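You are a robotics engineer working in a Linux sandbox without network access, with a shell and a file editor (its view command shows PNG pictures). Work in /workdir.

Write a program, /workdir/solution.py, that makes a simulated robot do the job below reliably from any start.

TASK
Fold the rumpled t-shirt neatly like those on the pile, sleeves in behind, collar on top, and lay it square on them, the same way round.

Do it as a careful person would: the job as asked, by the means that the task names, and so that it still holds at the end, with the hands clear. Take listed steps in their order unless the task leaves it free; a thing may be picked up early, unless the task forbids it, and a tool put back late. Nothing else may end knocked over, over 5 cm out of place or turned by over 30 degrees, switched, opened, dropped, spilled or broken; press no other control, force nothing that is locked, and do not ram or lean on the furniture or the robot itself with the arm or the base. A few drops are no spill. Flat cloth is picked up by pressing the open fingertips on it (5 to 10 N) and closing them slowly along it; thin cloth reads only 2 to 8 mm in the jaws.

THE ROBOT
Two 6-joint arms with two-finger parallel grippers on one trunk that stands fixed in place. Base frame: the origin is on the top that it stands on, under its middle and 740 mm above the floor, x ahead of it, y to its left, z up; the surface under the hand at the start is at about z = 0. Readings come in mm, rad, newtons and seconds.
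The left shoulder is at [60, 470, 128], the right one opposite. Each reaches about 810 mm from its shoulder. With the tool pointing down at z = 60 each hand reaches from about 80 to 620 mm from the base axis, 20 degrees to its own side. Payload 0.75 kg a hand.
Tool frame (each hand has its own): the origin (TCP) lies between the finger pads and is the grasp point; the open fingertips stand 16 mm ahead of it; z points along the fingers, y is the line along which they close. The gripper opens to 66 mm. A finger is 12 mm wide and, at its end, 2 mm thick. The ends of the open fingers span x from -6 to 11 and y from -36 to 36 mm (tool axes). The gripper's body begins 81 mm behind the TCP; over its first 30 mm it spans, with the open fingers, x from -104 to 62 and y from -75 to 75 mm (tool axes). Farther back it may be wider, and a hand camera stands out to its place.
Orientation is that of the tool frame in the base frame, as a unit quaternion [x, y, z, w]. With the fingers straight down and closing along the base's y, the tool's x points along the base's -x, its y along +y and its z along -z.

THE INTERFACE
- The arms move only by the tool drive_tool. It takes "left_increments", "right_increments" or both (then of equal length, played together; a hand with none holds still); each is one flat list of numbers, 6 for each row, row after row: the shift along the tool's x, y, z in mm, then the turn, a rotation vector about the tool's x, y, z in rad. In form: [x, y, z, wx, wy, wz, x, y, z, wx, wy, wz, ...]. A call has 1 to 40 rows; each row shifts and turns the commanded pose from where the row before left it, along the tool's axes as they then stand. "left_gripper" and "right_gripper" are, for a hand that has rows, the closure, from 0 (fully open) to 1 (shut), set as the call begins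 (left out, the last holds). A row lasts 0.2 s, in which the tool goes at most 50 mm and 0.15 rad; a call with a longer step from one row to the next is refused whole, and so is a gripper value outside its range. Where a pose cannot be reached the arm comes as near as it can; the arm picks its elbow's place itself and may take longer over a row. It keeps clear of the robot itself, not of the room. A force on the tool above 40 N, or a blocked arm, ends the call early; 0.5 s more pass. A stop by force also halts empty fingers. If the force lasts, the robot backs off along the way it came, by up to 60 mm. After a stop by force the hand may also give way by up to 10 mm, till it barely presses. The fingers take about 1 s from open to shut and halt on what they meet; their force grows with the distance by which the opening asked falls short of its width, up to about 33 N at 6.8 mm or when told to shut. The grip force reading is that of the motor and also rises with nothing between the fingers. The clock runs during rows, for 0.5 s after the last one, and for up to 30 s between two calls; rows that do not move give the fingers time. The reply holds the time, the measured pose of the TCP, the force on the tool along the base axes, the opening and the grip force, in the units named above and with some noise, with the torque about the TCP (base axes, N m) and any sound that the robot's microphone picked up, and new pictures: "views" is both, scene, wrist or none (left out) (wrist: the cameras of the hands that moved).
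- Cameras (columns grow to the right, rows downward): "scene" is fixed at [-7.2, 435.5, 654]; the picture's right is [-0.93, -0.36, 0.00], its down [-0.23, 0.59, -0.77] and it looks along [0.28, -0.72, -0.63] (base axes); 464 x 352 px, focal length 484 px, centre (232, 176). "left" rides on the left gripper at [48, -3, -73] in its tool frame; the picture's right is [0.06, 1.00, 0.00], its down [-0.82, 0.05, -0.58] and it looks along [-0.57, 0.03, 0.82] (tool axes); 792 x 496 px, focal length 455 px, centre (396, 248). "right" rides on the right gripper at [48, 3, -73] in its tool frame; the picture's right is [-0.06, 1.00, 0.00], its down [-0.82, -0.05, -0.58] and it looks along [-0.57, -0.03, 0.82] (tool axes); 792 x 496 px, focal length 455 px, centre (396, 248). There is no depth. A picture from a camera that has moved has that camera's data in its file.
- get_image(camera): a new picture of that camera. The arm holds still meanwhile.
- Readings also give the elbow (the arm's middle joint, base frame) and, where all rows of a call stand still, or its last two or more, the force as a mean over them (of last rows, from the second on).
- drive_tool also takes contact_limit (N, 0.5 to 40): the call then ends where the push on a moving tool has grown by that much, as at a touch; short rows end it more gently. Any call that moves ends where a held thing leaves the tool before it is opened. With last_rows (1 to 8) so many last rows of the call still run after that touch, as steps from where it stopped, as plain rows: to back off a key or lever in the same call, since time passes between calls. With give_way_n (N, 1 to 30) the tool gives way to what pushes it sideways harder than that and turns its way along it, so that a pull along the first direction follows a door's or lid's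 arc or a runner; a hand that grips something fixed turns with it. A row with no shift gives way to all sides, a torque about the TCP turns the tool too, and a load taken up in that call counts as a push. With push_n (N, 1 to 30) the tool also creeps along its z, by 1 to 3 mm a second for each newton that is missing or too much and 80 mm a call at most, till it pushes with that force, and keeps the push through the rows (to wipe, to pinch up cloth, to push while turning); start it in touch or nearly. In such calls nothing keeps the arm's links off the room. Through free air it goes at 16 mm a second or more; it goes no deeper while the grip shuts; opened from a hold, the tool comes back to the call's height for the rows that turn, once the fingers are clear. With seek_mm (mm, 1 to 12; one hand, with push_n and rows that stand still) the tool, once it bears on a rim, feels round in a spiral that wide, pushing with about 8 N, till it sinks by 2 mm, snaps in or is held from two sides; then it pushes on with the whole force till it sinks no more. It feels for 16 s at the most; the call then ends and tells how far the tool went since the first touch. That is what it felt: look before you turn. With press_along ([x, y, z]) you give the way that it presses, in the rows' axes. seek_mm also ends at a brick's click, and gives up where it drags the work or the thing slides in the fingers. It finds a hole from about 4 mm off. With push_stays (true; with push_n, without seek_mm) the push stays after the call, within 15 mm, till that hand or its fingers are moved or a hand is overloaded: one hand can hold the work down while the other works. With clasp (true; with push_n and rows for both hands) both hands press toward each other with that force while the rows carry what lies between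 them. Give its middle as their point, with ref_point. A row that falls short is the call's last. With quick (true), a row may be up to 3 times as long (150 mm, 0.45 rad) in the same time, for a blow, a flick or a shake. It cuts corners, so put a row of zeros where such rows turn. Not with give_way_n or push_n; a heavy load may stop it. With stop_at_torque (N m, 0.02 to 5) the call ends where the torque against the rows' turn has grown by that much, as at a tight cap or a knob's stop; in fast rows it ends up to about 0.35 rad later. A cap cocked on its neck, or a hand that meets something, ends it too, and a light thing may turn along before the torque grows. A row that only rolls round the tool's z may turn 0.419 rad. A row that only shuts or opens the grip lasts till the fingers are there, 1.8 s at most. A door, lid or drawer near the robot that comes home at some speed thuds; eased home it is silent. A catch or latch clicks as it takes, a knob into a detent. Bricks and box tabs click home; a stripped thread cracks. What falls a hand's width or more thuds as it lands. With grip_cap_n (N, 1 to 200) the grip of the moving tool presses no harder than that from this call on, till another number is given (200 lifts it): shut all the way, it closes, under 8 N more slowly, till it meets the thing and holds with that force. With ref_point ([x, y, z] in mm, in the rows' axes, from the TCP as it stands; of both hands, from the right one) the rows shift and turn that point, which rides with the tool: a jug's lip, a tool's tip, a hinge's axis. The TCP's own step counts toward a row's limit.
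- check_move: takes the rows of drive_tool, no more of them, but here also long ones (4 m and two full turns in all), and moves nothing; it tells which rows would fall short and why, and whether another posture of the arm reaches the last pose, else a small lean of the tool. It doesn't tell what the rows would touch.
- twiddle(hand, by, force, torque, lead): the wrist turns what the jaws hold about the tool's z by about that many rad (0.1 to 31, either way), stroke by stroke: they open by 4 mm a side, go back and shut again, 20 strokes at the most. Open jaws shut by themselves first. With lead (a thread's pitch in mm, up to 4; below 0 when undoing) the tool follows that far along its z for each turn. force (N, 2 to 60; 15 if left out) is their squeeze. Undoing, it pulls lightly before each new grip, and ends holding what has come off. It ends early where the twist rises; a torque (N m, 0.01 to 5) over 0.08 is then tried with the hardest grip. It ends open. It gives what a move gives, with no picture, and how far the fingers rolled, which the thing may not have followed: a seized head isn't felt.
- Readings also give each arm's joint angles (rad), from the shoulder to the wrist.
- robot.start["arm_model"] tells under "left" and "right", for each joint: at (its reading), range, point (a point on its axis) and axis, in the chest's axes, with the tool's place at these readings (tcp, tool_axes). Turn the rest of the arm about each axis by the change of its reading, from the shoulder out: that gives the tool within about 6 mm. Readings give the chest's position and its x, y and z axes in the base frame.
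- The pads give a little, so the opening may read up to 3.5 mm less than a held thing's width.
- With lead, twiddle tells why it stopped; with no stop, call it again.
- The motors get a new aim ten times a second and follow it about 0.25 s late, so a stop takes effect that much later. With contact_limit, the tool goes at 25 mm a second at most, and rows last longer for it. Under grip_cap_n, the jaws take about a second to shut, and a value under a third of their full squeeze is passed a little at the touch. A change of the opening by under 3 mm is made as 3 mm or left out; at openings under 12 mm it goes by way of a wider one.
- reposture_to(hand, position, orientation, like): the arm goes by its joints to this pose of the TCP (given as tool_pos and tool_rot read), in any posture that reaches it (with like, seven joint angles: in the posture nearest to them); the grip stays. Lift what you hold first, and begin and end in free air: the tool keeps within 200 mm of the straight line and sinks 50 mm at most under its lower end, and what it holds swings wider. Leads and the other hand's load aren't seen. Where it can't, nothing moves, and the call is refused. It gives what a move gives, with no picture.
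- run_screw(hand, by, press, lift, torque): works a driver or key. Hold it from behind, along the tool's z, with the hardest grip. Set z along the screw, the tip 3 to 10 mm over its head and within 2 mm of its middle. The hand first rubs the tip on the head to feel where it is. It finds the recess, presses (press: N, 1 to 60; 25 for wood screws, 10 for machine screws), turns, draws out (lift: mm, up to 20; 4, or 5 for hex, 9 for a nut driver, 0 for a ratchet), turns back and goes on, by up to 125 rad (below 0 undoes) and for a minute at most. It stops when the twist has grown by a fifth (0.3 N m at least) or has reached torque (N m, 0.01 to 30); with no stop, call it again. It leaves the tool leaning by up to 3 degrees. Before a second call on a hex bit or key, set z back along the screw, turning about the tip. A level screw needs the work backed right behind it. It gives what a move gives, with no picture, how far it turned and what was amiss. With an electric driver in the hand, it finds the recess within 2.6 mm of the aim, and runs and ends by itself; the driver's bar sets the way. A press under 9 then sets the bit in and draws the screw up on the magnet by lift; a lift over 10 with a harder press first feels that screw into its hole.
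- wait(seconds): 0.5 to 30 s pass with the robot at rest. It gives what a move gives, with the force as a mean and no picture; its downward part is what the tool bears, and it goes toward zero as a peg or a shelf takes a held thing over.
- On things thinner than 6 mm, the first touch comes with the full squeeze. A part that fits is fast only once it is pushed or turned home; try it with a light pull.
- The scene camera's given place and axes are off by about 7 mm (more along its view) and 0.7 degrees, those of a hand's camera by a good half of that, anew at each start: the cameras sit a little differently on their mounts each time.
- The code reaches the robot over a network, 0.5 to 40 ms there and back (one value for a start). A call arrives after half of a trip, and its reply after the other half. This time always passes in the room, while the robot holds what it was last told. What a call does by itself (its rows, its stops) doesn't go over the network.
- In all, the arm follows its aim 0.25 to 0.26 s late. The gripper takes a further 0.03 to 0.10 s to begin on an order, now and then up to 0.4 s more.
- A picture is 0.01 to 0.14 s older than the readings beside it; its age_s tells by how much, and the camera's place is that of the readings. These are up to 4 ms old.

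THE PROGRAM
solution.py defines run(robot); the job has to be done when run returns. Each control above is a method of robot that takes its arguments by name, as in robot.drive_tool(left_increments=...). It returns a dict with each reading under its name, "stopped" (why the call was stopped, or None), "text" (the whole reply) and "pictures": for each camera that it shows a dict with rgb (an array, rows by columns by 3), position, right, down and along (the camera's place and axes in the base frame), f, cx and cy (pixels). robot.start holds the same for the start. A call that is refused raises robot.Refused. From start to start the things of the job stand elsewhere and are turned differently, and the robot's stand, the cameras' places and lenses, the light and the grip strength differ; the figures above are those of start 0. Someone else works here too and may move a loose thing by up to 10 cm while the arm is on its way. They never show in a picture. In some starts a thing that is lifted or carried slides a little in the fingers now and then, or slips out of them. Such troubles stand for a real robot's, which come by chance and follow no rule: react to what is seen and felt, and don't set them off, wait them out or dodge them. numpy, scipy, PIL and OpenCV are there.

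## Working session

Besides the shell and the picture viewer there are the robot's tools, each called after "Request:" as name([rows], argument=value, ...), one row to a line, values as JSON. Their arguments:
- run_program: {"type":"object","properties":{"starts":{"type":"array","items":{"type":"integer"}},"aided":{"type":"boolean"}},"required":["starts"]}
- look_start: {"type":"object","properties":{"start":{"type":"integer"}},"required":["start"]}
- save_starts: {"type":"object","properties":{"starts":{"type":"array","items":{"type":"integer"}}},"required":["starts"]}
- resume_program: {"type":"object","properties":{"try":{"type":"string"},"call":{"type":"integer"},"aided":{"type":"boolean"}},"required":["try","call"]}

Start 0 reads:
t: 0.0
left_tool_pos: [335.9, 113.4, 229.5]
left_tool_rot: [0.001, 1.0, 0.005, -0.004]
left_force: [0.1, -0.6, -0.4]
left_wrist_torque: [0.01, -0.02, -0.05]
left_gripper_width: 65.9
left_finger_force: 0.1
left_joint angles: [0.913, 0.34, 0.0, 1.103, 0.002, 1.712, 0.911]
left_elbow: [156.0, 346.0, 391.1]
right_tool_pos: [313.7, -163.7, 267.5]
right_tool_rot: [0.0, 1.0, -0.005, -0.004]
right_force: [-0.3, 0.3, 0.2]
right_wrist_torque: [0.0, 0.01, -0.01]
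right_gripper_width: 65.9
right_finger_force: 0.2
right_joint angles: [0.88, 0.154, 0.0, 1.243, 0.0, 1.759, 0.878]
right_elbow: [126.9, -389.0, 414.9]
chest position: [0.1, 0.1, 127.9]
chest axes: [[1.0, 0.0, 0.0], [0.0, 1.0, 0.0], [0.0, 0.0, 1.0]]
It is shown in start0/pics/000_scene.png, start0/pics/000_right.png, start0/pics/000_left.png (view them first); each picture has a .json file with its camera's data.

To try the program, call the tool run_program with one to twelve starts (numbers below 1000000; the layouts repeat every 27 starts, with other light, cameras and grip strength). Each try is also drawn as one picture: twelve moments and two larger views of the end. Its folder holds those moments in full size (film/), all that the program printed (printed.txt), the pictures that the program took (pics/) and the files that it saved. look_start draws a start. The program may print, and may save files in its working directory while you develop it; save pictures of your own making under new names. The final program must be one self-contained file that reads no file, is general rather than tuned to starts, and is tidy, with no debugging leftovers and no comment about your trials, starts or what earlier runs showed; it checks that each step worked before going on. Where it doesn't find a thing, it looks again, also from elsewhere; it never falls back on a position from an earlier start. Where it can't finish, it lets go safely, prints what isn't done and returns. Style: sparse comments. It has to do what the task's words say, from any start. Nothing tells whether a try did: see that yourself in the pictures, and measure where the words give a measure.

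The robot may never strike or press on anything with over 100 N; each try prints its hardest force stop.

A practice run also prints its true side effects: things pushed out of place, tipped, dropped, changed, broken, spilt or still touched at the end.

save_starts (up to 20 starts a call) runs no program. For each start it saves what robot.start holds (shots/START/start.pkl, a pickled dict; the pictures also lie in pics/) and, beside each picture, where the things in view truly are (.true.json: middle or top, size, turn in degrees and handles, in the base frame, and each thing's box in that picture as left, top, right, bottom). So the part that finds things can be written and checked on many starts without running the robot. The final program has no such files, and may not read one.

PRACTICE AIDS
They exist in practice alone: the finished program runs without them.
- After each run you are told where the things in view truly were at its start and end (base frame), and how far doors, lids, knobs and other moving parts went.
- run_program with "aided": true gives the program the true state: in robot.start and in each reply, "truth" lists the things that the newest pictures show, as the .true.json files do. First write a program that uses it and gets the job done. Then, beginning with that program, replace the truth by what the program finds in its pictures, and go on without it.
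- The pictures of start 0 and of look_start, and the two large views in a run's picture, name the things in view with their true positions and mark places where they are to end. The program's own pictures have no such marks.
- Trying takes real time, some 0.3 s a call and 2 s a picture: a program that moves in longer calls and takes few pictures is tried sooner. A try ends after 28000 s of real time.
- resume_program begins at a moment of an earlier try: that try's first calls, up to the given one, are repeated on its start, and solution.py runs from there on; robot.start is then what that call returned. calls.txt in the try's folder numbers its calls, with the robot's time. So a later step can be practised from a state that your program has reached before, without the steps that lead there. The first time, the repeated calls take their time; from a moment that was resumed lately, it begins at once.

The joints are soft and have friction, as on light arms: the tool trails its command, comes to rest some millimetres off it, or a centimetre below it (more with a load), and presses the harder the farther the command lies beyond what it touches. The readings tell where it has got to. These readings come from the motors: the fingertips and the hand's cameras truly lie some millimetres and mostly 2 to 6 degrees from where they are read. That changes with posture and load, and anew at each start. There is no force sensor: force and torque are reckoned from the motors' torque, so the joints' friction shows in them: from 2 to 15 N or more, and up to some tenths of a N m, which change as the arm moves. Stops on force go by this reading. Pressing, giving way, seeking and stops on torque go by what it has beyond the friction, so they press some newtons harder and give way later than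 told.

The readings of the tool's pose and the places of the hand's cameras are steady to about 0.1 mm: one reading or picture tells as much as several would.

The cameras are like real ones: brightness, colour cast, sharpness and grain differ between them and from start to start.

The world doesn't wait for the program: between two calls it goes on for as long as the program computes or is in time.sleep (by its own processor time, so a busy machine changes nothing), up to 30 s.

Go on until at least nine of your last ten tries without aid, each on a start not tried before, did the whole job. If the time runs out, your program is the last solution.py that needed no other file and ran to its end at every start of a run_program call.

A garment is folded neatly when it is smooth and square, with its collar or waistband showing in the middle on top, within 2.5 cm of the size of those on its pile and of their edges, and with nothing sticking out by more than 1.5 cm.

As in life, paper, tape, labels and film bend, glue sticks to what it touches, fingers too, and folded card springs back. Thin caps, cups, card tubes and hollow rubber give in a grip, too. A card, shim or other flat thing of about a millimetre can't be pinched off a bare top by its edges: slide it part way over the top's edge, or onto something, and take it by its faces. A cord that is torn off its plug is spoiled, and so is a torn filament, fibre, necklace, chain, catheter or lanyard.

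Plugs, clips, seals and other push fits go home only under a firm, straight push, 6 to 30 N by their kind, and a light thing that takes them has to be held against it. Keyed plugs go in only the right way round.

```bash
cd /workdir; ls -laR . | head -50; cat start0/pics/*.json; nproc; free -g; python3 -c "import cv2, scipy, numpy; print(cv2.__version__, scipy.__version__, numpy.__version__)"; pip list 2>/dev/null
```

```text
.:
total 16
drwxr-xr-x  4 agent agent 4096 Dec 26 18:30 .
drwxr-xr-x 22 root  root  4096 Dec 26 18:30 ..
drwxr-xr-x  2 agent agent 4096 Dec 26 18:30 pics
drwxr-xr-x  3 agent agent 4096 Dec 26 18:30 start0

./pics:
total 8
drwxr-xr-x 2 agent agent 4096 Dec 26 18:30 .
drwxr-xr-x 4 agent agent 4096 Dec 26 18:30 ..

./start0:
total 12
drwxr-xr-x 3 agent agent 4096 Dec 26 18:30 .
drwxr-xr-x 4 agent agent 4096 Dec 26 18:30 ..
drwxr-xr-x 2 agent agent 4096 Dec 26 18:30 pics

./start0/pics:
total 1236
drwxr-xr-x 2 agent agent   4096 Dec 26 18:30 .
drwxr-xr-x 3 agent agent   4096 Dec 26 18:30 ..
-rw-r--r-- 1 agent agent    195 Jan  1  1970 000_left.json
-rw-r--r-- 1 agent agent 492233 Jan  1  1970 000_left.png
-rw-r--r-- 1 agent agent    197 Jan  1  1970 000_right.json
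-rw-r--r-- 1 agent agent 516592 Jan  1  1970 000_right.png
-rw-r--r-- 1 agent agent    194 Jan  1  1970 000_scene.json
-rw-r--r-- 1 agent agent 226019 Jan  1  1970 000_scene.png
{"position": [289.3, 108.8, 302.6], "right": [-0.0573, 0.9983, 0.0106], "down": [0.8216, 0.0412, 0.5686], "along": [0.5672, 0.0413, -0.8226], "f": 454.9, "cx": 396.0, "cy": 248.0, "age_s": 0.034}{"position": [265.9, -160.8, 342.7], "right": [0.0602, 0.9981, -0.012], "down": [0.8211, -0.0426, 0.5692], "along": [0.5676, -0.0442, -0.8221], "f": 454.9, "cx": 396.0, "cy": 248.0, "age_s": 0.024}{"position": [-7.2, 435.5, 654.0], "right": [-0.933, -0.3599, 0.0], "down": [-0.2282, 0.5916, -0.7733], "along": [0.2783, -0.7214, -0.6341], "f": 483.6, "cx": 232.0, "cy": 176.0, "age_s": 0.051}2
               total        used        free      shared  buff/cache   available
Mem:               3           0           3           0           0           3
Swap:              0           0           0
4.12.0 1.16.1 2.3.5
```

View /workdir/start0/pics/000_scene.png

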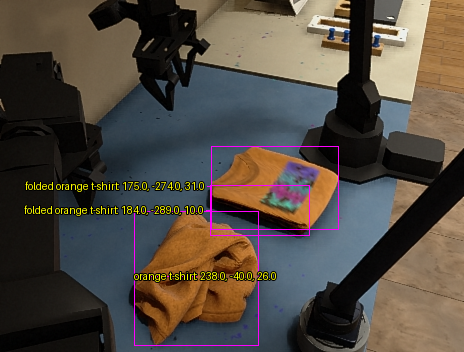

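View /workdir/start0/pics/000_left.png

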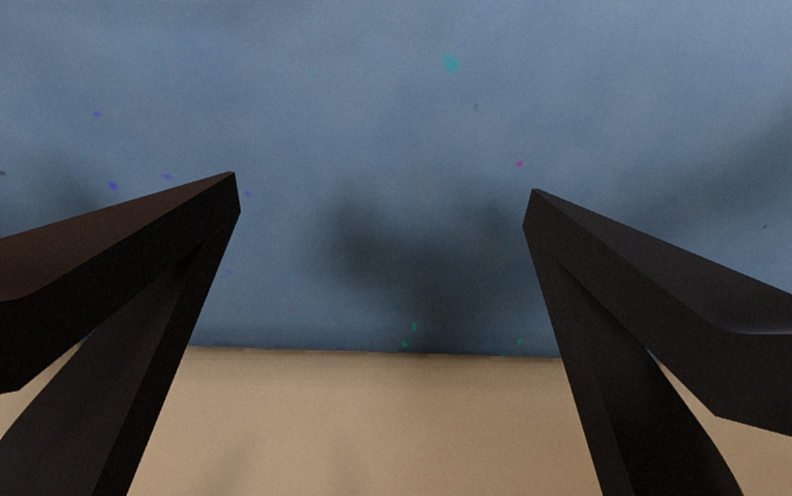

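View /workdir/start0/pics/000_right.png

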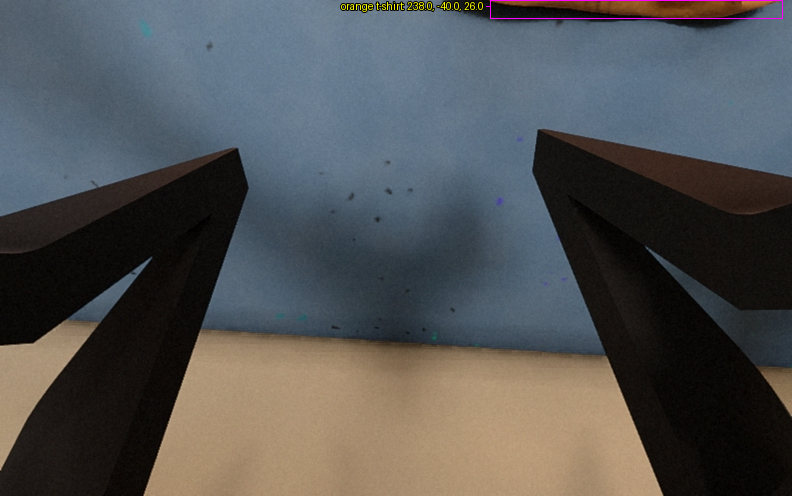

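Request:
save_starts(starts=[0,1,2,3,4,5,6,7,8,9,10,11,12,13,14,15,16,17,18,19])

```text
shots/0: start.pkl, pics/000_scene.true.json, pics/000_right.true.json, pics/000_left.true.json
shots/1: start.pkl, pics/000_scene.true.json, pics/000_right.true.json, pics/000_left.true.json
shots/2: start.pkl, pics/000_scene.true.json, pics/000_right.true.json, pics/000_left.true.json
shots/3: start.pkl, pics/000_scene.true.json, pics/000_right.true.json, pics/000_left.true.json
shots/4: start.pkl, pics/000_scene.true.json, pics/000_right.true.json, pics/000_left.true.json
shots/5: start.pkl, pics/000_scene.true.json, pics/000_right.true.json, pics/000_left.true.json
shots/6: start.pkl, pics/000_scene.true.json, pics/000_right.true.json, pics/000_left.true.json
shots/7: start.pkl, pics/000_scene.true.json, pics/000_right.true.json, pics/000_left.true.json
shots/8: start.pkl, pics/000_scene.true.json, pics/000_right.true.json, pics/000_left.true.json
shots/9: start.pkl, pics/000_scene.true.json, pics/000_right.true.json, pics/000_left.true.json
shots/10: start.pkl, pics/000_scene.true.json, pics/000_right.true.json, pics/000_left.true.json
shots/11: start.pkl, pics/000_scene.true.json, pics/000_right.true.json, pics/000_left.true.json
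shots/12: start.pkl, pics/000_scene.true.json, pics/000_right.true.json, pics/000_left.true.json
shots/13: start.pkl, pics/000_scene.true.json, pics/000_right.true.json, pics/000_left.true.json
shots/14: start.pkl, pics/000_scene.true.json, pics/000_right.true.json, pics/000_left.true.json
shots/15: start.pkl, pics/000_scene.true.json, pics/000_right.true.json, pics/000_left.true.json
shots/16: start.pkl, pics/000_scene.true.json, pics/000_right.true.json, pics/000_left.true.json
shots/17: start.pkl, pics/000_scene.true.json, pics/000_right.true.json, pics/000_left.true.json
shots/18: start.pkl, pics/000_scene.true.json, pics/000_right.true.json, pics/000_left.true.json
shots/19: start.pkl, pics/000_scene.true.json, pics/000_right.true.json, pics/000_left.true.json
```

Request:
look_start(start=1)

```text
t: 0.0
left_tool_pos: [272.1, 318.1, 352.6]
left_tool_rot: [0.0, 1.0, 0.003, -0.003]
left_force: [-0.4, -0.3, -0.3]
left_wrist_torque: [0.03, -0.03, 0.01]
left_gripper_width: 65.9
left_finger_force: 0.1
left_joint angles: [0.621, -0.239, 0.0, 1.401, 0.0, 1.988, 0.621]
left_elbow: [48.9, 478.1, 434.0]
right_tool_pos: [395.4, -469.7, 204.3]
right_tool_rot: [0.001, 1.0, -0.001, -0.005]
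right_force: [0.0, -0.3, -0.2]
right_wrist_torque: [-0.04, 0.0, -0.01]
right_gripper_width: 65.9
right_finger_force: 0.1
right_joint angles: [0.002, -0.068, 0.0, 1.73, -0.002, 1.492, 0.002]
right_elbow: [99.1, -469.9, 431.0]
chest position: [-0.1, -0.1, 128.1]
chest axes: [[1.0, 0.0, 0.0], [0.0, 1.0, 0.0], [0.0, 0.0, 1.0]]
pictures: runs/002_start1/pics/000_scene.png, runs/002_start1/pics/000_right.png, runs/002_start1/pics/000_left.png
```

Request:
save_starts(starts=[20,21,22,23,24,25,26,27,28,29,54,55])

```text
shots/20: start.pkl, pics/000_scene.true.json, pics/000_right.true.json, pics/000_left.true.json
shots/21: start.pkl, pics/000_scene.true.json, pics/000_right.true.json, pics/000_left.true.json
shots/22: start.pkl, pics/000_scene.true.json, pics/000_right.true.json, pics/000_left.true.json
shots/23: start.pkl, pics/000_scene.true.json, pics/000_right.true.json, pics/000_left.true.json
shots/24: start.pkl, pics/000_scene.true.json, pics/000_right.true.json, pics/000_left.true.json
shots/25: start.pkl, pics/000_scene.true.json, pics/000_right.true.json, pics/000_left.true.json
shots/26: start.pkl, pics/000_scene.true.json, pics/000_right.true.json, pics/000_left.true.json
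shots/27: start.pkl, pics/000_scene.true.json, pics/000_right.true.json, pics/000_left.true.json
shots/28: start.pkl, pics/000_scene.true.json, pics/000_right.true.json, pics/000_left.true.json
shots/29: start.pkl, pics/000_scene.true.json, pics/000_right.true.json, pics/000_left.true.json
shots/54: start.pkl, pics/000_scene.true.json, pics/000_right.true.json, pics/000_left.true.json
shots/55: start.pkl, pics/000_scene.true.json, pics/000_right.true.json, pics/000_left.true.json
```

```bash
cd /workdir; ls shots/0 shots/0/pics; cat shots/0/pics/*.true.json; python3 -c "
import pickle
s=pickle.load(open('shots/0/start.pkl','rb'))
for k,v in s.items():
    if k=='pictures':
        for c,p in v.items(): print(c,{a:(b if a!='rgb' else b.shape) for a,b in p.items()})
    else: print(k,':',v)
"
```

```text
shots/0:
pics
start.pkl

shots/0/pics:
000_left.json
000_left.png
000_left.true.json
000_right.json
000_right.png
000_right.true.json
000_scene.json
000_scene.png
000_scene.true.json
{"time_s": 0.0, "things": [{"name": "orange t-shirt", "centre": [238.0, -40.0, 26.0], "corners": [[140.0, 25.0, 5.0], [155.0, -98.0, 31.0], [308.0, -156.0, 8.0], [301.0, 55.0, 8.0]], "top_z": 73.0, "own_corners": [[253.0, -52.0, 1.0], [236.0, 13.0, 1.0], [225.0, 54.0, 5.0], [280.0, -130.0, 1.0]], "lies_open": 0.24, "neck": [269.0, 70.0, 1.0]}, {"name": "folded orange t-shirt", "centre": [175.0, -274.0, 31.0], "size": [189.0, 229.0, 21.0], "yaw": -97.0, "tilt": 0, "foot_top_z": [21.0, 42.0]}, {"name": "folded orange t-shirt", "centre": [184.0, -289.0, 10.0], "size": [189.0, 229.0, 21.0], "yaw": -100.0, "tilt": 0, "foot_top_z": [-2.0, 22.0]}]}{"time_s": 0.0, "things": [{"name": "orange t-shirt", "centre": [238.0, -40.0, 26.0], "corners": [[140.0, 25.0, 5.0], [155.0, -98.0, 31.0], [308.0, -156.0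, 8.0], [301.0, 55.0, 8.0]], "top_z": 73.0, "own_corners": [[253.0, -52.0, 1.0], [236.0, 13.0, 1.0], [225.0, 54.0, 5.0], [280.0, -130.0, 1.0]], "lies_open": 0.24, "neck": [269.0, 70.0, 1.0], "box": [490, 0, 782, 18]}, {"name": "folded orange t-shirt", "centre": [175.0, -274.0, 31.0], "size": [189.0, 229.0, 21.0], "yaw": -97.0, "tilt": 0, "foot_top_z": [21.0, 42.0]}, {"name": "folded orange t-shirt", "centre": [184.0, -289.0, 10.0], "size": [189.0, 229.0, 21.0], "yaw": -100.0, "tilt": 0, "foot_top_z": [-2.0, 22.0]}]}{"time_s": 0.0, "things": [{"name": "orange t-shirt", "centre": [238.0, -40.0, 26.0], "corners": [[140.0, 25.0, 5.0], [155.0, -98.0, 31.0], [308.0, -156.0, 8.0], [301.0, 55.0, 8.0]], "top_z": 73.0, "own_corners": [[253.0, -52.0, 1.0], [236.0, 13.0, 1.0], [225.0, 54.0, 5.0], [280.0, -130.0, 1.0]], "lies_open": 0.24, "neck": [269.0, 70.0, 1.0], "box": [134, 211, 258, 345]}, {"name": "folded orange t-shirt", "centre": [175.0, -274.0, 31.0], "size": [189.0, 229.0, 21.0], "yaw": -97.0, "tilt": 0, "foot_top_z": [21.0, 42.0], "box": [211, 146, 338, 229]}, {"name": "folded orange t-shirt", "centre": [184.0, -289.0, 10.0], "size": [189.0, 229.0, 21.0], "yaw": -100.0, "tilt": 0, "foot_top_z": [-2.0, 22.0], "box": [210, 185, 309, 235]}]}stopped : None
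text : t: 0.0
left_tool_pos: [335.9, 113.4, 229.5]
left_tool_rot: [0.001, 1.0, 0.005, -0.004]
left_force: [0.1, -0.6, -0.4]
left_wrist_torque: [0.01, -0.02, -0.05]
left_gripper_width: 65.9
left_finger_force: 0.1
left_joint angles: [0.913, 0.34, 0.0, 1.103, 0.002, 1.712, 0.911]
left_elbow: [156.0, 346.0, 391.1]
right_tool_pos: [313.7, -163.7, 267.5]
right_tool_rot: [0.0, 1.0, -0.005, -0.004]
right_force: [-0.3, 0.3, 0.2]
right_wrist_torque: [0.0, 0.01, -0.01]
right_gripper_width: 65.9
right_finger_force: 0.2
right_joint angles: [0.88, 0.154, 0.0, 1.243, 0.0, 1.759, 0.878]
right_elbow: [126.9, -389.0, 414.9]
chest position: [0.1, 0.1, 127.9]
chest axes: [[1.0, 0.0, 0.0], [0.0, 1.0, 0.0], [0.0, 0.0, 1.0]]
t : 0.0
left_tool_pos : [335.9, 113.4, 229.5]
left_tool_rot : [0.001, 1.0, 0.005, -0.004]
left_force : [0.1, -0.6, -0.4]
left_wrist_torque : [0.01, -0.02, -0.05]
left_gripper_width : 65.9
left_finger_force : 0.1
left_joint angles : [0.913, 0.34, 0.0, 1.103, 0.002, 1.712, 0.911]
left_elbow : [156.0, 346.0, 391.1]
right_tool_pos : [313.7, -163.7, 267.5]
right_tool_rot : [0.0, 1.0, -0.005, -0.004]
right_force : [-0.3, 0.3, 0.2]
right_wrist_torque : [0.0, 0.01, -0.01]
right_gripper_width : 65.9
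right_finger_force : 0.2
right_joint angles : [0.88, 0.154, 0.0, 1.243, 0.0, 1.759, 0.878]
right_elbow : [126.9, -389.0, 414.9]
chest position : [0.1, 0.1, 127.9]
chest axes : [[1.0, 0.0, 0.0], [0.0, 1.0, 0.0], [0.0, 0.0, 1.0]]
scene {'position': array([ -7.2, 435.5, 654. ]), 'right': array([-0.933 , -0.3599,  0.    ]), 'down': array([-0.2282,  0.5916, -0.7733]), 'along': array([ 0.2783, -0.7214, -0.6341]), 'f': 483.6, 'cx': 232.0, 'cy': 176.0, 'age_s': 0.051, 'rgb': (352, 464, 3)}
right {'position': array([ 265.9, -160.8,  342.7]), 'right': array([ 0.0602,  0.9981, -0.012 ]), 'down': array([ 0.8211, -0.0426,  0.5692]), 'along': array([ 0.5676, -0.0442, -0.8221]), 'f': 454.9, 'cx': 396.0, 'cy': 248.0, 'age_s': 0.024, 'rgb': (496, 792, 3)}
left {'position': array([289.3, 108.8, 302.6]), 'right': array([-0.0573,  0.9983,  0.0106]), 'down': array([0.8216, 0.0412, 0.5686]), 'along': array([ 0.5672,  0.0413, -0.8226]), 'f': 454.9, 'cx': 396.0, 'cy': 248.0, 'age_s': 0.034, 'rgb': (496, 792, 3)}
arm_model : {'left': {'at': [0.91246, 0.34016, 0.0, 1.1034, 0.00087, 1.71234, 0.91019], 'range': [[-3.05433, 3.05433], [-1.81514, 1.22173], [0.0, 0.0], [0.03491, 3.10669], [-3.05433, 3.05433], [-1.8326, 2.19911], [-3.05433, 3.05433]], 'point': [[60.0, 470.0, -48.0], [60.0, 470.0, 0.0], [60.0, 470.0, 0.0], [155.6, 346.4, 263.0], [276.9, 189.5, 288.4], [337.6, 111.1, 301.1], [336.6, 112.2, 196.4]], 'axis': [[0.0, 0.0, -1.0], [0.791, 0.6118, 0.0], [0.0, 0.0, 0.0], [0.791, 0.6118, 0.0], [-0.6069, 0.7846, -0.127], [0.7911, 0.6117, -0.0009], [0.0095, -0.0107, 0.9999]], 'slides': [False, False, False, False, False, False, False], 'tcp': [335.8, 113.2, 101.4], 'tool_axes': [[-1.0, 0.0015, 0.0087], [0.0016, 0.9999, 0.0107], [-0.0087, 0.0107, -0.9999]]}, 'right': {'at': [0.87912, 0.15411, 0.0, 1.24198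, -0.00017, 1.75947, 0.87773], 'range': [[-3.05433, 3.05433], [-1.81514, 1.22173], [0.0, 0.0], [0.03491, 3.10669], [-3.05433, 3.05433], [-1.8326, 2.19911], [-3.05433, 3.05433]], 'point': [[60.0, -470.0, -48.0], [60.0, -470.0, 0.0], [60.0, -470.0, 0.0], [126.9, -389.2, 287.3], [252.6, -237.5, 322.1], [315.4, -161.7, 339.5], [314.4, -162.8, 234.7]], 'axis': [[0.0, 0.0, 1.0], [-0.7702, 0.6378, 0.0], [0.0, 0.0, 0.0], [-0.7702, 0.6378, 0.0], [0.6281, 0.7584, 0.1738], [-0.7702, 0.6379, -0.0001], [-0.0089, -0.0109, -0.9999]], 'slides': [False, False, False, False, False, False, False], 'tcp': [313.7, -163.8, 139.7], 'tool_axes': [[-1.0, -0.0005, 0.0081], [-0.0006, 0.9999, -0.0108], [-0.0081, -0.0109, -0.9999]]}}
```

```bash
cd /workdir; mkdir -p tools view; cat > tools/sheet.py <<'E'
import sys, pickle, json, numpy as np, cv2
starts=list(range(30))+[54,55]
for k in range(0,32,12):
    ims=[]
    for s in starts[k:k+12]:
        st=pickle.load(open(f'shots/{s}/start.pkl','rb'))
        im=st['pictures']['scene']['rgb'][...,::-1].copy()
        cv2.putText(im,str(s),(5,20),0,0.7,(0,255,255),2)
        ims.append(im)
    while len(ims)<12: ims.append(ims[0]*0)
    cv2.imwrite(f'view/scenes{k//12}.png',np.vstack([np.hstack(ims[i:i+4]) for i in range(0,12,4)]))
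for s in starts:
    st=pickle.load(open(f'shots/{s}/start.pkl','rb'))
    t=json.load(open(f'shots/{s}/pics/000_scene.true.json'))
    p=st['pictures']['scene']
    print(s,'cam',p['position'],p['along'],p['f'],'L',st['left_tool_pos'],'R',st['right_tool_pos'])
    for th in t['things']:
        print('    ',{k:v for k,v in th.items() if k in('name','centre','size','yaw','lies_open','top_z','foot_top_z')})
E
python3 tools/sheet.py
```

```text
0 cam [ -7.2 435.5 654. ] [ 0.2783 -0.7214 -0.6341] 483.6 L [335.9, 113.4, 229.5] R [313.7, -163.7, 267.5]
     {'name': 'orange t-shirt', 'centre': [238.0, -40.0, 26.0], 'top_z': 73.0, 'lies_open': 0.24}
     {'name': 'folded orange t-shirt', 'centre': [175.0, -274.0, 31.0], 'size': [189.0, 229.0, 21.0], 'yaw': -97.0, 'foot_top_z': [21.0, 42.0]}
     {'name': 'folded orange t-shirt', 'centre': [184.0, -289.0, 10.0], 'size': [189.0, 229.0, 21.0], 'yaw': -100.0, 'foot_top_z': [-2.0, 22.0]}
1 cam [ 186.7 -632.3  880.8] [ 0.0701  0.6142 -0.7861] 335.8 L [272.1, 318.1, 352.6] R [395.4, -469.7, 204.3]
     {'name': 'orange t-shirt', 'centre': [255.0, 135.0, 26.0], 'top_z': 73.0, 'lies_open': 0.24}
     {'name': 'folded orange t-shirt', 'centre': [188.0, -196.0, 31.0], 'size': [189.0, 229.0, 21.0], 'yaw': -75.0, 'foot_top_z': [21.0, 42.0]}
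     {'name': 'folded orange t-shirt', 'centre': [202.0, -195.0, 10.0], 'size': [189.0, 229.0, 21.0], 'yaw': -78.0, 'foot_top_z': [-2.0, 22.0]}
2 cam [-224.9  419.8  667. ] [ 0.6169 -0.5049 -0.6038] 483.6 L [323.3, 266.4, 279.0] R [351.5, -45.6, 228.5]
     {'name': 'orange t-shirt', 'centre': [234.0, 22.0, 26.0], 'top_z': 73.0, 'lies_open': 0.24}
     {'name': 'folded orange t-shirt', 'centre': [249.0, -203.0, 31.0], 'size': [189.0, 229.0, 21.0], 'yaw': -67.0, 'foot_top_z': [21.0, 42.0]}
     {'name': 'folded orange t-shirt', 'centre': [262.0, -207.0, 10.0], 'size': [189.0, 229.0, 21.0], 'yaw': -69.0, 'foot_top_z': [-2.0, 22.0]}
3 cam [-201.2  481.3  768.4] [ 0.5005 -0.4935 -0.7113] 460.0 L [375.1, 335.3, 230.8] R [289.1, -20.5, 228.8]
     {'name': 'orange t-shirt', 'centre': [169.0, 112.0, 26.0], 'top_z': 73.0, 'lies_open': 0.24}
     {'name': 'folded orange t-shirt', 'centre': [217.0, -230.0, 31.0], 'size': [189.0, 229.0, 21.0], 'yaw': -111.0, 'foot_top_z': [21.0, 42.0]}
     {'name': 'folded orange t-shirt', 'centre': [223.0, -238.0, 10.0], 'size': [189.0, 229.0, 21.0], 'yaw': -114.0, 'foot_top_z': [-2.0, 22.0]}
4 cam [ -77.5 -400.   585.1] [ 0.3824  0.7524 -0.5364] 483.6 L [328.8, 258.7, 230.5] R [288.2, -38.5, 273.6]
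     {'name': 'orange t-shirt', 'centre': [295.0, 59.0, 26.0], 'top_z': 73.0, 'lies_open': 0.24}
     {'name': 'folded orange t-shirt', 'centre': [215.0, -231.0, 31.0], 'size': [189.0, 229.0, 21.0], 'yaw': -69.0, 'foot_top_z': [21.0, 42.0]}
     {'name': 'folded orange t-shirt', 'centre': [228.0, -233.0, 10.0], 'size': [189.0, 229.0, 21.0], 'yaw': -72.0, 'foot_top_z': [-2.0, 22.0]}
5 cam [-247.3 -393.5  560.5] [ 0.6065  0.6026 -0.5187] 483.6 L [341.6, 96.1, 229.0] R [264.7, -119.3, 285.3]
     {'name': 'orange t-shirt', 'centre': [170.0, -52.0, 26.0], 'top_z': 73.0, 'lies_open': 0.24}
     {'name': 'folded orange t-shirt', 'centre': [281.0, -337.0, 31.0], 'size': [189.0, 229.0, 21.0], 'yaw': -88.0, 'foot_top_z': [21.0, 42.0]}
     {'name': 'folded orange t-shirt', 'centre': [292.0, -344.0, 10.0], 'size': [189.0, 229.0, 21.0], 'yaw': -91.0, 'foot_top_z': [-2.0, 22.0]}
6 cam [ 89.9 779.4 661.5] [ 0.0341 -0.8395 -0.5423] 483.6 L [287.0, 426.8, 261.4] R [395.5, -469.4, 204.2]
     {'name': 'orange t-shirt', 'centre': [178.0, 59.0, 26.0], 'top_z': 73.0, 'lies_open': 0.24}
     {'name': 'folded orange t-shirt', 'centre': [234.0, -166.0, 31.0], 'size': [189.0, 229.0, 21.0], 'yaw': -61.0, 'foot_top_z': [21.0, 42.0]}
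     {'name': 'folded orange t-shirt', 'centre': [246.0, -171.0, 10.0], 'size': [189.0, 229.0, 21.0], 'yaw': -63.0, 'foot_top_z': [-2.0, 22.0]}
7 cam [-757.8  207.5  971. ] [ 0.7809 -0.1478 -0.6069] 483.6 L [326.7, 384.9, 293.4] R [395.8, -470.0, 204.5]
     {'name': 'orange t-shirt', 'centre': [254.0, 144.0, 26.0], 'top_z': 73.0, 'lies_open': 0.24}
     {'name': 'folded orange t-shirt', 'centre': [122.0, -178.0, 31.0], 'size': [189.0, 229.0, 21.0], 'yaw': -83.0, 'foot_top_z': [21.0, 42.0]}
     {'name': 'folded orange t-shirt', 'centre': [135.0, -180.0, 10.0], 'size': [189.0, 229.0, 21.0], 'yaw': -85.0, 'foot_top_z': [-2.0, 22.0]}
8 cam [-412.6  472.8 1031. ] [ 0.5901 -0.3285 -0.7375] 483.6 L [361.7, 331.3, 231.8] R [289.6, -15.5, 227.8]
     {'name': 'orange t-shirt', 'centre': [265.0, 38.0, 26.0], 'top_z': 73.0, 'lies_open': 0.24}
     {'name': 'folded orange t-shirt', 'centre': [308.0, -294.0, 31.0], 'size': [189.0, 229.0, 21.0], 'yaw': -119.0, 'foot_top_z': [21.0, 42.0]}
     {'name': 'folded orange t-shirt', 'centre': [312.0, -301.0, 10.0], 'size': [189.0, 229.0, 21.0], 'yaw': -121.0, 'foot_top_z': [-2.0, 22.0]}
9 cam [ -58.9 -427.   696.7] [ 0.3492  0.6386 -0.6857] 483.6 L [333.0, 121.5, 229.4] R [310.1, -170.7, 230.0]
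     {'name': 'orange t-shirt', 'centre': [248.0, -20.0, 26.0], 'top_z': 73.0, 'lies_open': 0.24}
     {'name': 'folded orange t-shirt', 'centre': [144.0, -256.0, 31.0], 'size': [189.0, 229.0, 21.0], 'yaw': -93.0, 'foot_top_z': [21.0, 42.0]}
10 cam [-256.1  599.9  571.9] [ 0.4897 -0.743  -0.4562] 483.6 L [304.9, 326.7, 297.8] R [289.4, -20.8, 228.6]
     {'name': 'orange t-shirt', 'centre': [263.0, 116.0, 26.0], 'top_z': 73.0, 'lies_open': 0.24}
     {'name': 'folded orange t-shirt', 'centre': [270.0, -272.0, 31.0], 'size': [189.0, 229.0, 21.0], 'yaw': -71.0, 'foot_top_z': [21.0, 42.0]}
     {'name': 'folded orange t-shirt', 'centre': [283.0, -273.0, 10.0], 'size': [189.0, 229.0, 21.0], 'yaw': -74.0, 'foot_top_z': [-2.0, 22.0]}
11 cam [-114.  -479.1  620.8] [ 0.4288  0.7004 -0.5705] 483.6 L [343.4, 87.4, 228.6] R [315.4, -161.1, 229.8]
     {'name': 'orange t-shirt', 'centre': [241.0, -20.0, 26.0], 'top_z': 73.0, 'lies_open': 0.24}
     {'name': 'folded orange t-shirt', 'centre': [295.0, -307.0, 31.0], 'size': [189.0, 229.0, 21.0], 'yaw': -81.0, 'foot_top_z': [21.0, 42.0]}
12 cam [-513.   562.6  855.4] [ 0.6741 -0.4358 -0.5964] 483.6 L [382.5, 283.7, 231.1] R [350.3, -54.2, 228.3]
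     {'name': 'orange t-shirt', 'centre': [173.0, 64.0, 26.0], 'top_z': 73.0, 'lies_open': 0.24}
     {'name': 'folded orange t-shirt', 'centre': [210.0, -279.0, 31.0], 'size': [189.0, 229.0, 21.0], 'yaw': -101.0, 'foot_top_z': [21.0, 42.0]}
     {'name': 'folded orange t-shirt', 'centre': [219.0, -293.0, 10.0], 'size': [189.0, 229.0, 21.0], 'yaw': -103.0, 'foot_top_z': [-2.0, 22.0]}
13 cam [-169.1  628.5  558.7] [ 0.3844 -0.794  -0.471 ] 483.6 L [300.4, 292.1, 322.6] R [350.9, -45.5, 228.0]
     {'name': 'orange t-shirt', 'centre': [242.0, 137.0, 26.0], 'top_z': 73.0, 'lies_open': 0.24}
     {'name': 'folded orange t-shirt', 'centre': [227.0, -234.0, 31.0], 'size': [189.0, 229.0, 21.0], 'yaw': -114.0, 'foot_top_z': [21.0, 42.0]}
     {'name': 'folded orange t-shirt', 'centre': [232.0, -240.0, 10.0], 'size': [189.0, 229.0, 21.0], 'yaw': -117.0, 'foot_top_z': [-2.0, 22.0]}
14 cam [-190.9  392.8  849.7] [ 0.5706 -0.4034 -0.7153] 483.6 L [262.0, 326.6, 348.9] R [395.9, -469.4, 204.9]
     {'name': 'orange t-shirt', 'centre': [265.0, 102.0, 26.0], 'top_z': 73.0, 'lies_open': 0.24}
     {'name': 'folded orange t-shirt', 'centre': [186.0, -212.0, 31.0], 'size': [189.0, 229.0, 21.0], 'yaw': -115.0, 'foot_top_z': [21.0, 42.0]}
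     {'name': 'folded orange t-shirt', 'centre': [191.0, -218.0, 10.0], 'size': [189.0, 229.0, 21.0], 'yaw': -118.0, 'foot_top_z': [-2.0, 22.0]}
15 cam [-329.8   36.4  928.1] [ 0.5998 -0.0399 -0.7991] 422.9 L [360.1, 381.1, 302.5] R [396.0, -469.7, 204.4]
     {'name': 'orange t-shirt', 'centre': [272.0, 152.0, 26.0], 'top_z': 73.0, 'lies_open': 0.24}
     {'name': 'folded orange t-shirt', 'centre': [213.0, -181.0, 31.0], 'size': [189.0, 229.0, 21.0], 'yaw': -69.0, 'foot_top_z': [21.0, 42.0]}
     {'name': 'folded orange t-shirt', 'centre': [226.0, -183.0, 10.0], 'size': [189.0, 229.0, 21.0], 'yaw': -71.0, 'foot_top_z': [-2.0, 22.0]}
16 cam [-212.6  477.8  627.9] [ 0.554  -0.6098 -0.5668] 483.6 L [271.7, 227.8, 309.2] R [289.6, -15.6, 228.3]
     {'name': 'orange t-shirt', 'centre': [235.0, 86.0, 26.0], 'top_z': 73.0, 'lies_open': 0.24}
     {'name': 'folded orange t-shirt', 'centre': [177.0, -183.0, 31.0], 'size': [189.0, 229.0, 21.0], 'yaw': -75.0, 'foot_top_z': [21.0, 42.0]}
     {'name': 'folded orange t-shirt', 'centre': [190.0, -182.0, 10.0], 'size': [189.0, 229.0, 21.0], 'yaw': -78.0, 'foot_top_z': [-2.0, 22.0]}
17 cam [ -28.2 -378.7  659.7] [ 0.2941  0.717  -0.632 ] 483.6 L [396.3, 382.6, 281.7] R [288.5, -25.6, 229.2]
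     {'name': 'orange t-shirt', 'centre': [171.0, 25.0, 26.0], 'top_z': 73.0, 'lies_open': 0.24}
     {'name': 'folded orange t-shirt', 'centre': [201.0, -214.0, 31.0], 'size': [189.0, 229.0, 21.0], 'yaw': -75.0, 'foot_top_z': [21.0, 42.0]}
     {'name': 'folded orange t-shirt', 'centre': [214.0, -213.0, 10.0], 'size': [189.0, 229.0, 21.0], 'yaw': -78.0, 'foot_top_z': [-2.0, 22.0]}
18 cam [-316.6  495.3  601.2] [ 0.6874 -0.5377 -0.4882] 483.6 L [290.9, 301.3, 338.9] R [290.1, -8.8, 228.0]
     {'name': 'orange t-shirt', 'centre': [247.0, 96.0, 26.0], 'top_z': 73.0, 'lies_open': 0.24}
     {'name': 'folded orange t-shirt', 'centre': [246.0, -284.0, 31.0], 'size': [189.0, 229.0, 21.0], 'yaw': -108.0, 'foot_top_z': [21.0, 42.0]}
     {'name': 'folded orange t-shirt', 'centre': [253.0, -293.0, 10.0], 'size': [189.0, 229.0, 21.0], 'yaw': -111.0, 'foot_top_z': [-2.0, 22.0]}
19 cam [-583.7  276.3 1162.8] [ 0.6434 -0.1658 -0.7474] 483.6 L [292.4, 442.8, 312.3] R [395.9, -469.6, 204.3]
     {'name': 'orange t-shirt', 'centre': [171.0, 176.0, 26.0], 'top_z': 73.0, 'lies_open': 0.24}
     {'name': 'folded orange t-shirt', 'centre': [256.0, -220.0, 31.0], 'size': [189.0, 229.0, 21.0], 'yaw': -89.0, 'foot_top_z': [21.0, 42.0]}
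     {'name': 'folded orange t-shirt', 'centre': [267.0, -228.0, 10.0], 'size': [189.0, 229.0, 21.0], 'yaw': -92.0, 'foot_top_z': [-2.0, 22.0]}
20 cam [  33.9 -413.   749.4] [ 0.1868  0.5963 -0.7808] 483.6 L [344.8, 83.0, 229.3] R [313.0, -165.8, 230.1]
     {'name': 'orange t-shirt', 'centre': [256.0, -68.0, 26.0], 'top_z': 73.0, 'lies_open': 0.24}
     {'name': 'folded orange t-shirt', 'centre': [254.0, -276.0, 31.0], 'size': [189.0, 229.0, 21.0], 'yaw': -68.0, 'foot_top_z': [21.0, 42.0]}
     {'name': 'folded orange t-shirt', 'centre': [267.0, -279.0, 10.0], 'size': [189.0, 229.0, 21.0], 'yaw': -71.0, 'foot_top_z': [-2.0, 22.0]}
21 cam [ 208.5 -337.4  732.1] [-0.1308  0.6829 -0.7187] 483.6 L [289.9, 302.3, 334.4] R [349.5, -58.2, 228.2]
     {'name': 'orange t-shirt', 'centre': [192.0, 121.0, 26.0], 'top_z': 73.0, 'lies_open': 0.24}
     {'name': 'folded orange t-shirt', 'centre': [236.0, -271.0, 31.0], 'size': [189.0, 229.0, 21.0], 'yaw': -74.0, 'foot_top_z': [21.0, 42.0]}
     {'name': 'folded orange t-shirt', 'centre': [249.0, -270.0, 10.0], 'size': [189.0, 229.0, 21.0], 'yaw': -76.0, 'foot_top_z': [-2.0, 22.0]}
22 cam [-270.   458.1  741. ] [ 0.6122 -0.4436 -0.6546] 483.6 L [295.6, 339.6, 308.4] R [395.6, -470.0, 204.7]
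     {'name': 'orange t-shirt', 'centre': [118.0, 150.0, 26.0], 'top_z': 73.0, 'lies_open': 0.24}
     {'name': 'folded orange t-shirt', 'centre': [234.0, -202.0, 31.0], 'size': [189.0, 229.0, 21.0], 'yaw': -97.0, 'foot_top_z': [21.0, 42.0]}
     {'name': 'folded orange t-shirt', 'centre': [243.0, -217.0, 10.0], 'size': [189.0, 229.0, 21.0], 'yaw': -100.0, 'foot_top_z': [-2.0, 22.0]}
23 cam [-106.5 -426.   554.4] [ 0.4171  0.7659 -0.4892] 483.6 L [298.7, 293.2, 314.5] R [286.7, -45.8, 273.4]
     {'name': 'orange t-shirt', 'centre': [264.0, 38.0, 26.0], 'top_z': 73.0, 'lies_open': 0.24}
24 cam [-120.5 -388.7  555.1] [ 0.4398  0.7449 -0.5016] 483.6 L [337.4, 314.8, 281.6] R [290.5, -5.0, 228.3]
     {'name': 'orange t-shirt', 'centre': [246.0, 64.0, 26.0], 'top_z': 73.0, 'lies_open': 0.24}
25 cam [-441.5  455.7 1154.7] [ 0.5818 -0.3228 -0.7465] 483.6 L [320.8, 373.4, 337.0] R [396.0, -470.1, 204.6]
     {'name': 'orange t-shirt', 'centre': [170.0, 86.0, 26.0], 'top_z': 73.0, 'lies_open': 0.24}
     {'name': 'folded orange t-shirt', 'centre': [175.0, -212.0, 31.0], 'size': [189.0, 229.0, 21.0], 'yaw': -70.0, 'foot_top_z': [21.0, 42.0]}
     {'name': 'folded orange t-shirt', 'centre': [188.0, -214.0, 10.0], 'size': [189.0, 229.0, 21.0], 'yaw': -72.0, 'foot_top_z': [-2.0, 22.0]}
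26 cam [ -0.8 408.  682.7] [ 0.2721 -0.686  -0.6748] 483.6 L [340.1, 100.2, 228.9] R [323.0, -144.8, 229.8]
     {'name': 'orange t-shirt', 'centre': [264.0, -38.0, 26.0], 'top_z': 73.0, 'lies_open': 0.24}
     {'name': 'folded orange t-shirt', 'centre': [228.0, -272.0, 31.0], 'size': [189.0, 229.0, 21.0], 'yaw': -108.0, 'foot_top_z': [21.0, 42.0]}
     {'name': 'folded orange t-shirt', 'centre': [234.0, -281.0, 10.0], 'size': [189.0, 229.0, 21.0], 'yaw': -110.0, 'foot_top_z': [-2.0, 22.0]}
27 cam [-92.4 335.2 702.1] [ 0.4289 -0.5654 -0.7045] 483.6 L [340.0, 99.5, 229.3] R [365.8, -201.9, 229.9]
     {'name': 'orange t-shirt', 'centre': [238.0, -40.0, 26.0], 'top_z': 73.0, 'lies_open': 0.24}
     {'name': 'folded orange t-shirt', 'centre': [175.0, -274.0, 31.0], 'size': [189.0, 229.0, 21.0], 'yaw': -97.0, 'foot_top_z': [21.0, 42.0]}
     {'name': 'folded orange t-shirt', 'centre': [184.0, -289.0, 10.0], 'size': [189.0, 229.0, 21.0], 'yaw': -100.0, 'foot_top_z': [-2.0, 22.0]}
28 cam [-477.7  277.   667.4] [ 0.8384 -0.1437 -0.5258] 483.6 L [290.0, 350.4, 321.4] R [395.5, -469.8, 204.4]
     {'name': 'orange t-shirt', 'centre': [255.0, 135.0, 26.0], 'top_z': 73.0, 'lies_open': 0.24}
     {'name': 'folded orange t-shirt', 'centre': [188.0, -196.0, 31.0], 'size': [189.0, 229.0, 21.0], 'yaw': -75.0, 'foot_top_z': [21.0, 42.0]}
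     {'name': 'folded orange t-shirt', 'centre': [202.0, -195.0, 10.0], 'size': [189.0, 229.0, 21.0], 'yaw': -78.0, 'foot_top_z': [-2.0, 22.0]}
29 cam [-188.4  347.9  865. ] [ 0.5555 -0.3556 -0.7516] 483.6 L [370.3, 303.3, 282.2] R [396.0, -470.3, 204.7]
     {'name': 'orange t-shirt', 'centre': [234.0, 22.0, 26.0], 'top_z': 73.0, 'lies_open': 0.24}
     {'name': 'folded orange t-shirt', 'centre': [249.0, -203.0, 31.0], 'size': [189.0, 229.0, 21.0], 'yaw': -67.0, 'foot_top_z': [21.0, 42.0]}
     {'name': 'folded orange t-shirt', 'centre': [262.0, -207.0, 10.0], 'size': [189.0, 229.0, 21.0], 'yaw': -69.0, 'foot_top_z': [-2.0, 22.0]}
54 cam [-99.4 344.4 680.6] [ 0.4329 -0.593  -0.6789] 483.6 L [346.7, 72.5, 228.5] R [316.4, -157.7, 258.2]
     {'name': 'orange t-shirt', 'centre': [238.0, -40.0, 26.0], 'top_z': 73.0, 'lies_open': 0.24}
     {'name': 'folded orange t-shirt', 'centre': [175.0, -274.0, 31.0], 'size': [189.0, 229.0, 21.0], 'yaw': -97.0, 'foot_top_z': [21.0, 42.0]}
     {'name': 'folded orange t-shirt', 'centre': [184.0, -289.0, 10.0], 'size': [189.0, 229.0, 21.0], 'yaw': -100.0, 'foot_top_z': [-2.0, 22.0]}
55 cam [-315.5  511.8  633.6] [ 0.6986 -0.4939 -0.5177] 483.6 L [295.5, 341.4, 347.7] R [395.7, -469.9, 204.4]
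     {'name': 'orange t-shirt', 'centre': [255.0, 135.0, 26.0], 'top_z': 73.0, 'lies_open': 0.24}
     {'name': 'folded orange t-shirt', 'centre': [188.0, -196.0, 31.0], 'size': [189.0, 229.0, 21.0], 'yaw': -75.0, 'foot_top_z': [21.0, 42.0]}
     {'name': 'folded orange t-shirt', 'centre': [202.0, -195.0, 10.0], 'size': [189.0, 229.0, 21.0], 'yaw': -78.0, 'foot_top_z': [-2.0, 22.0]}
```

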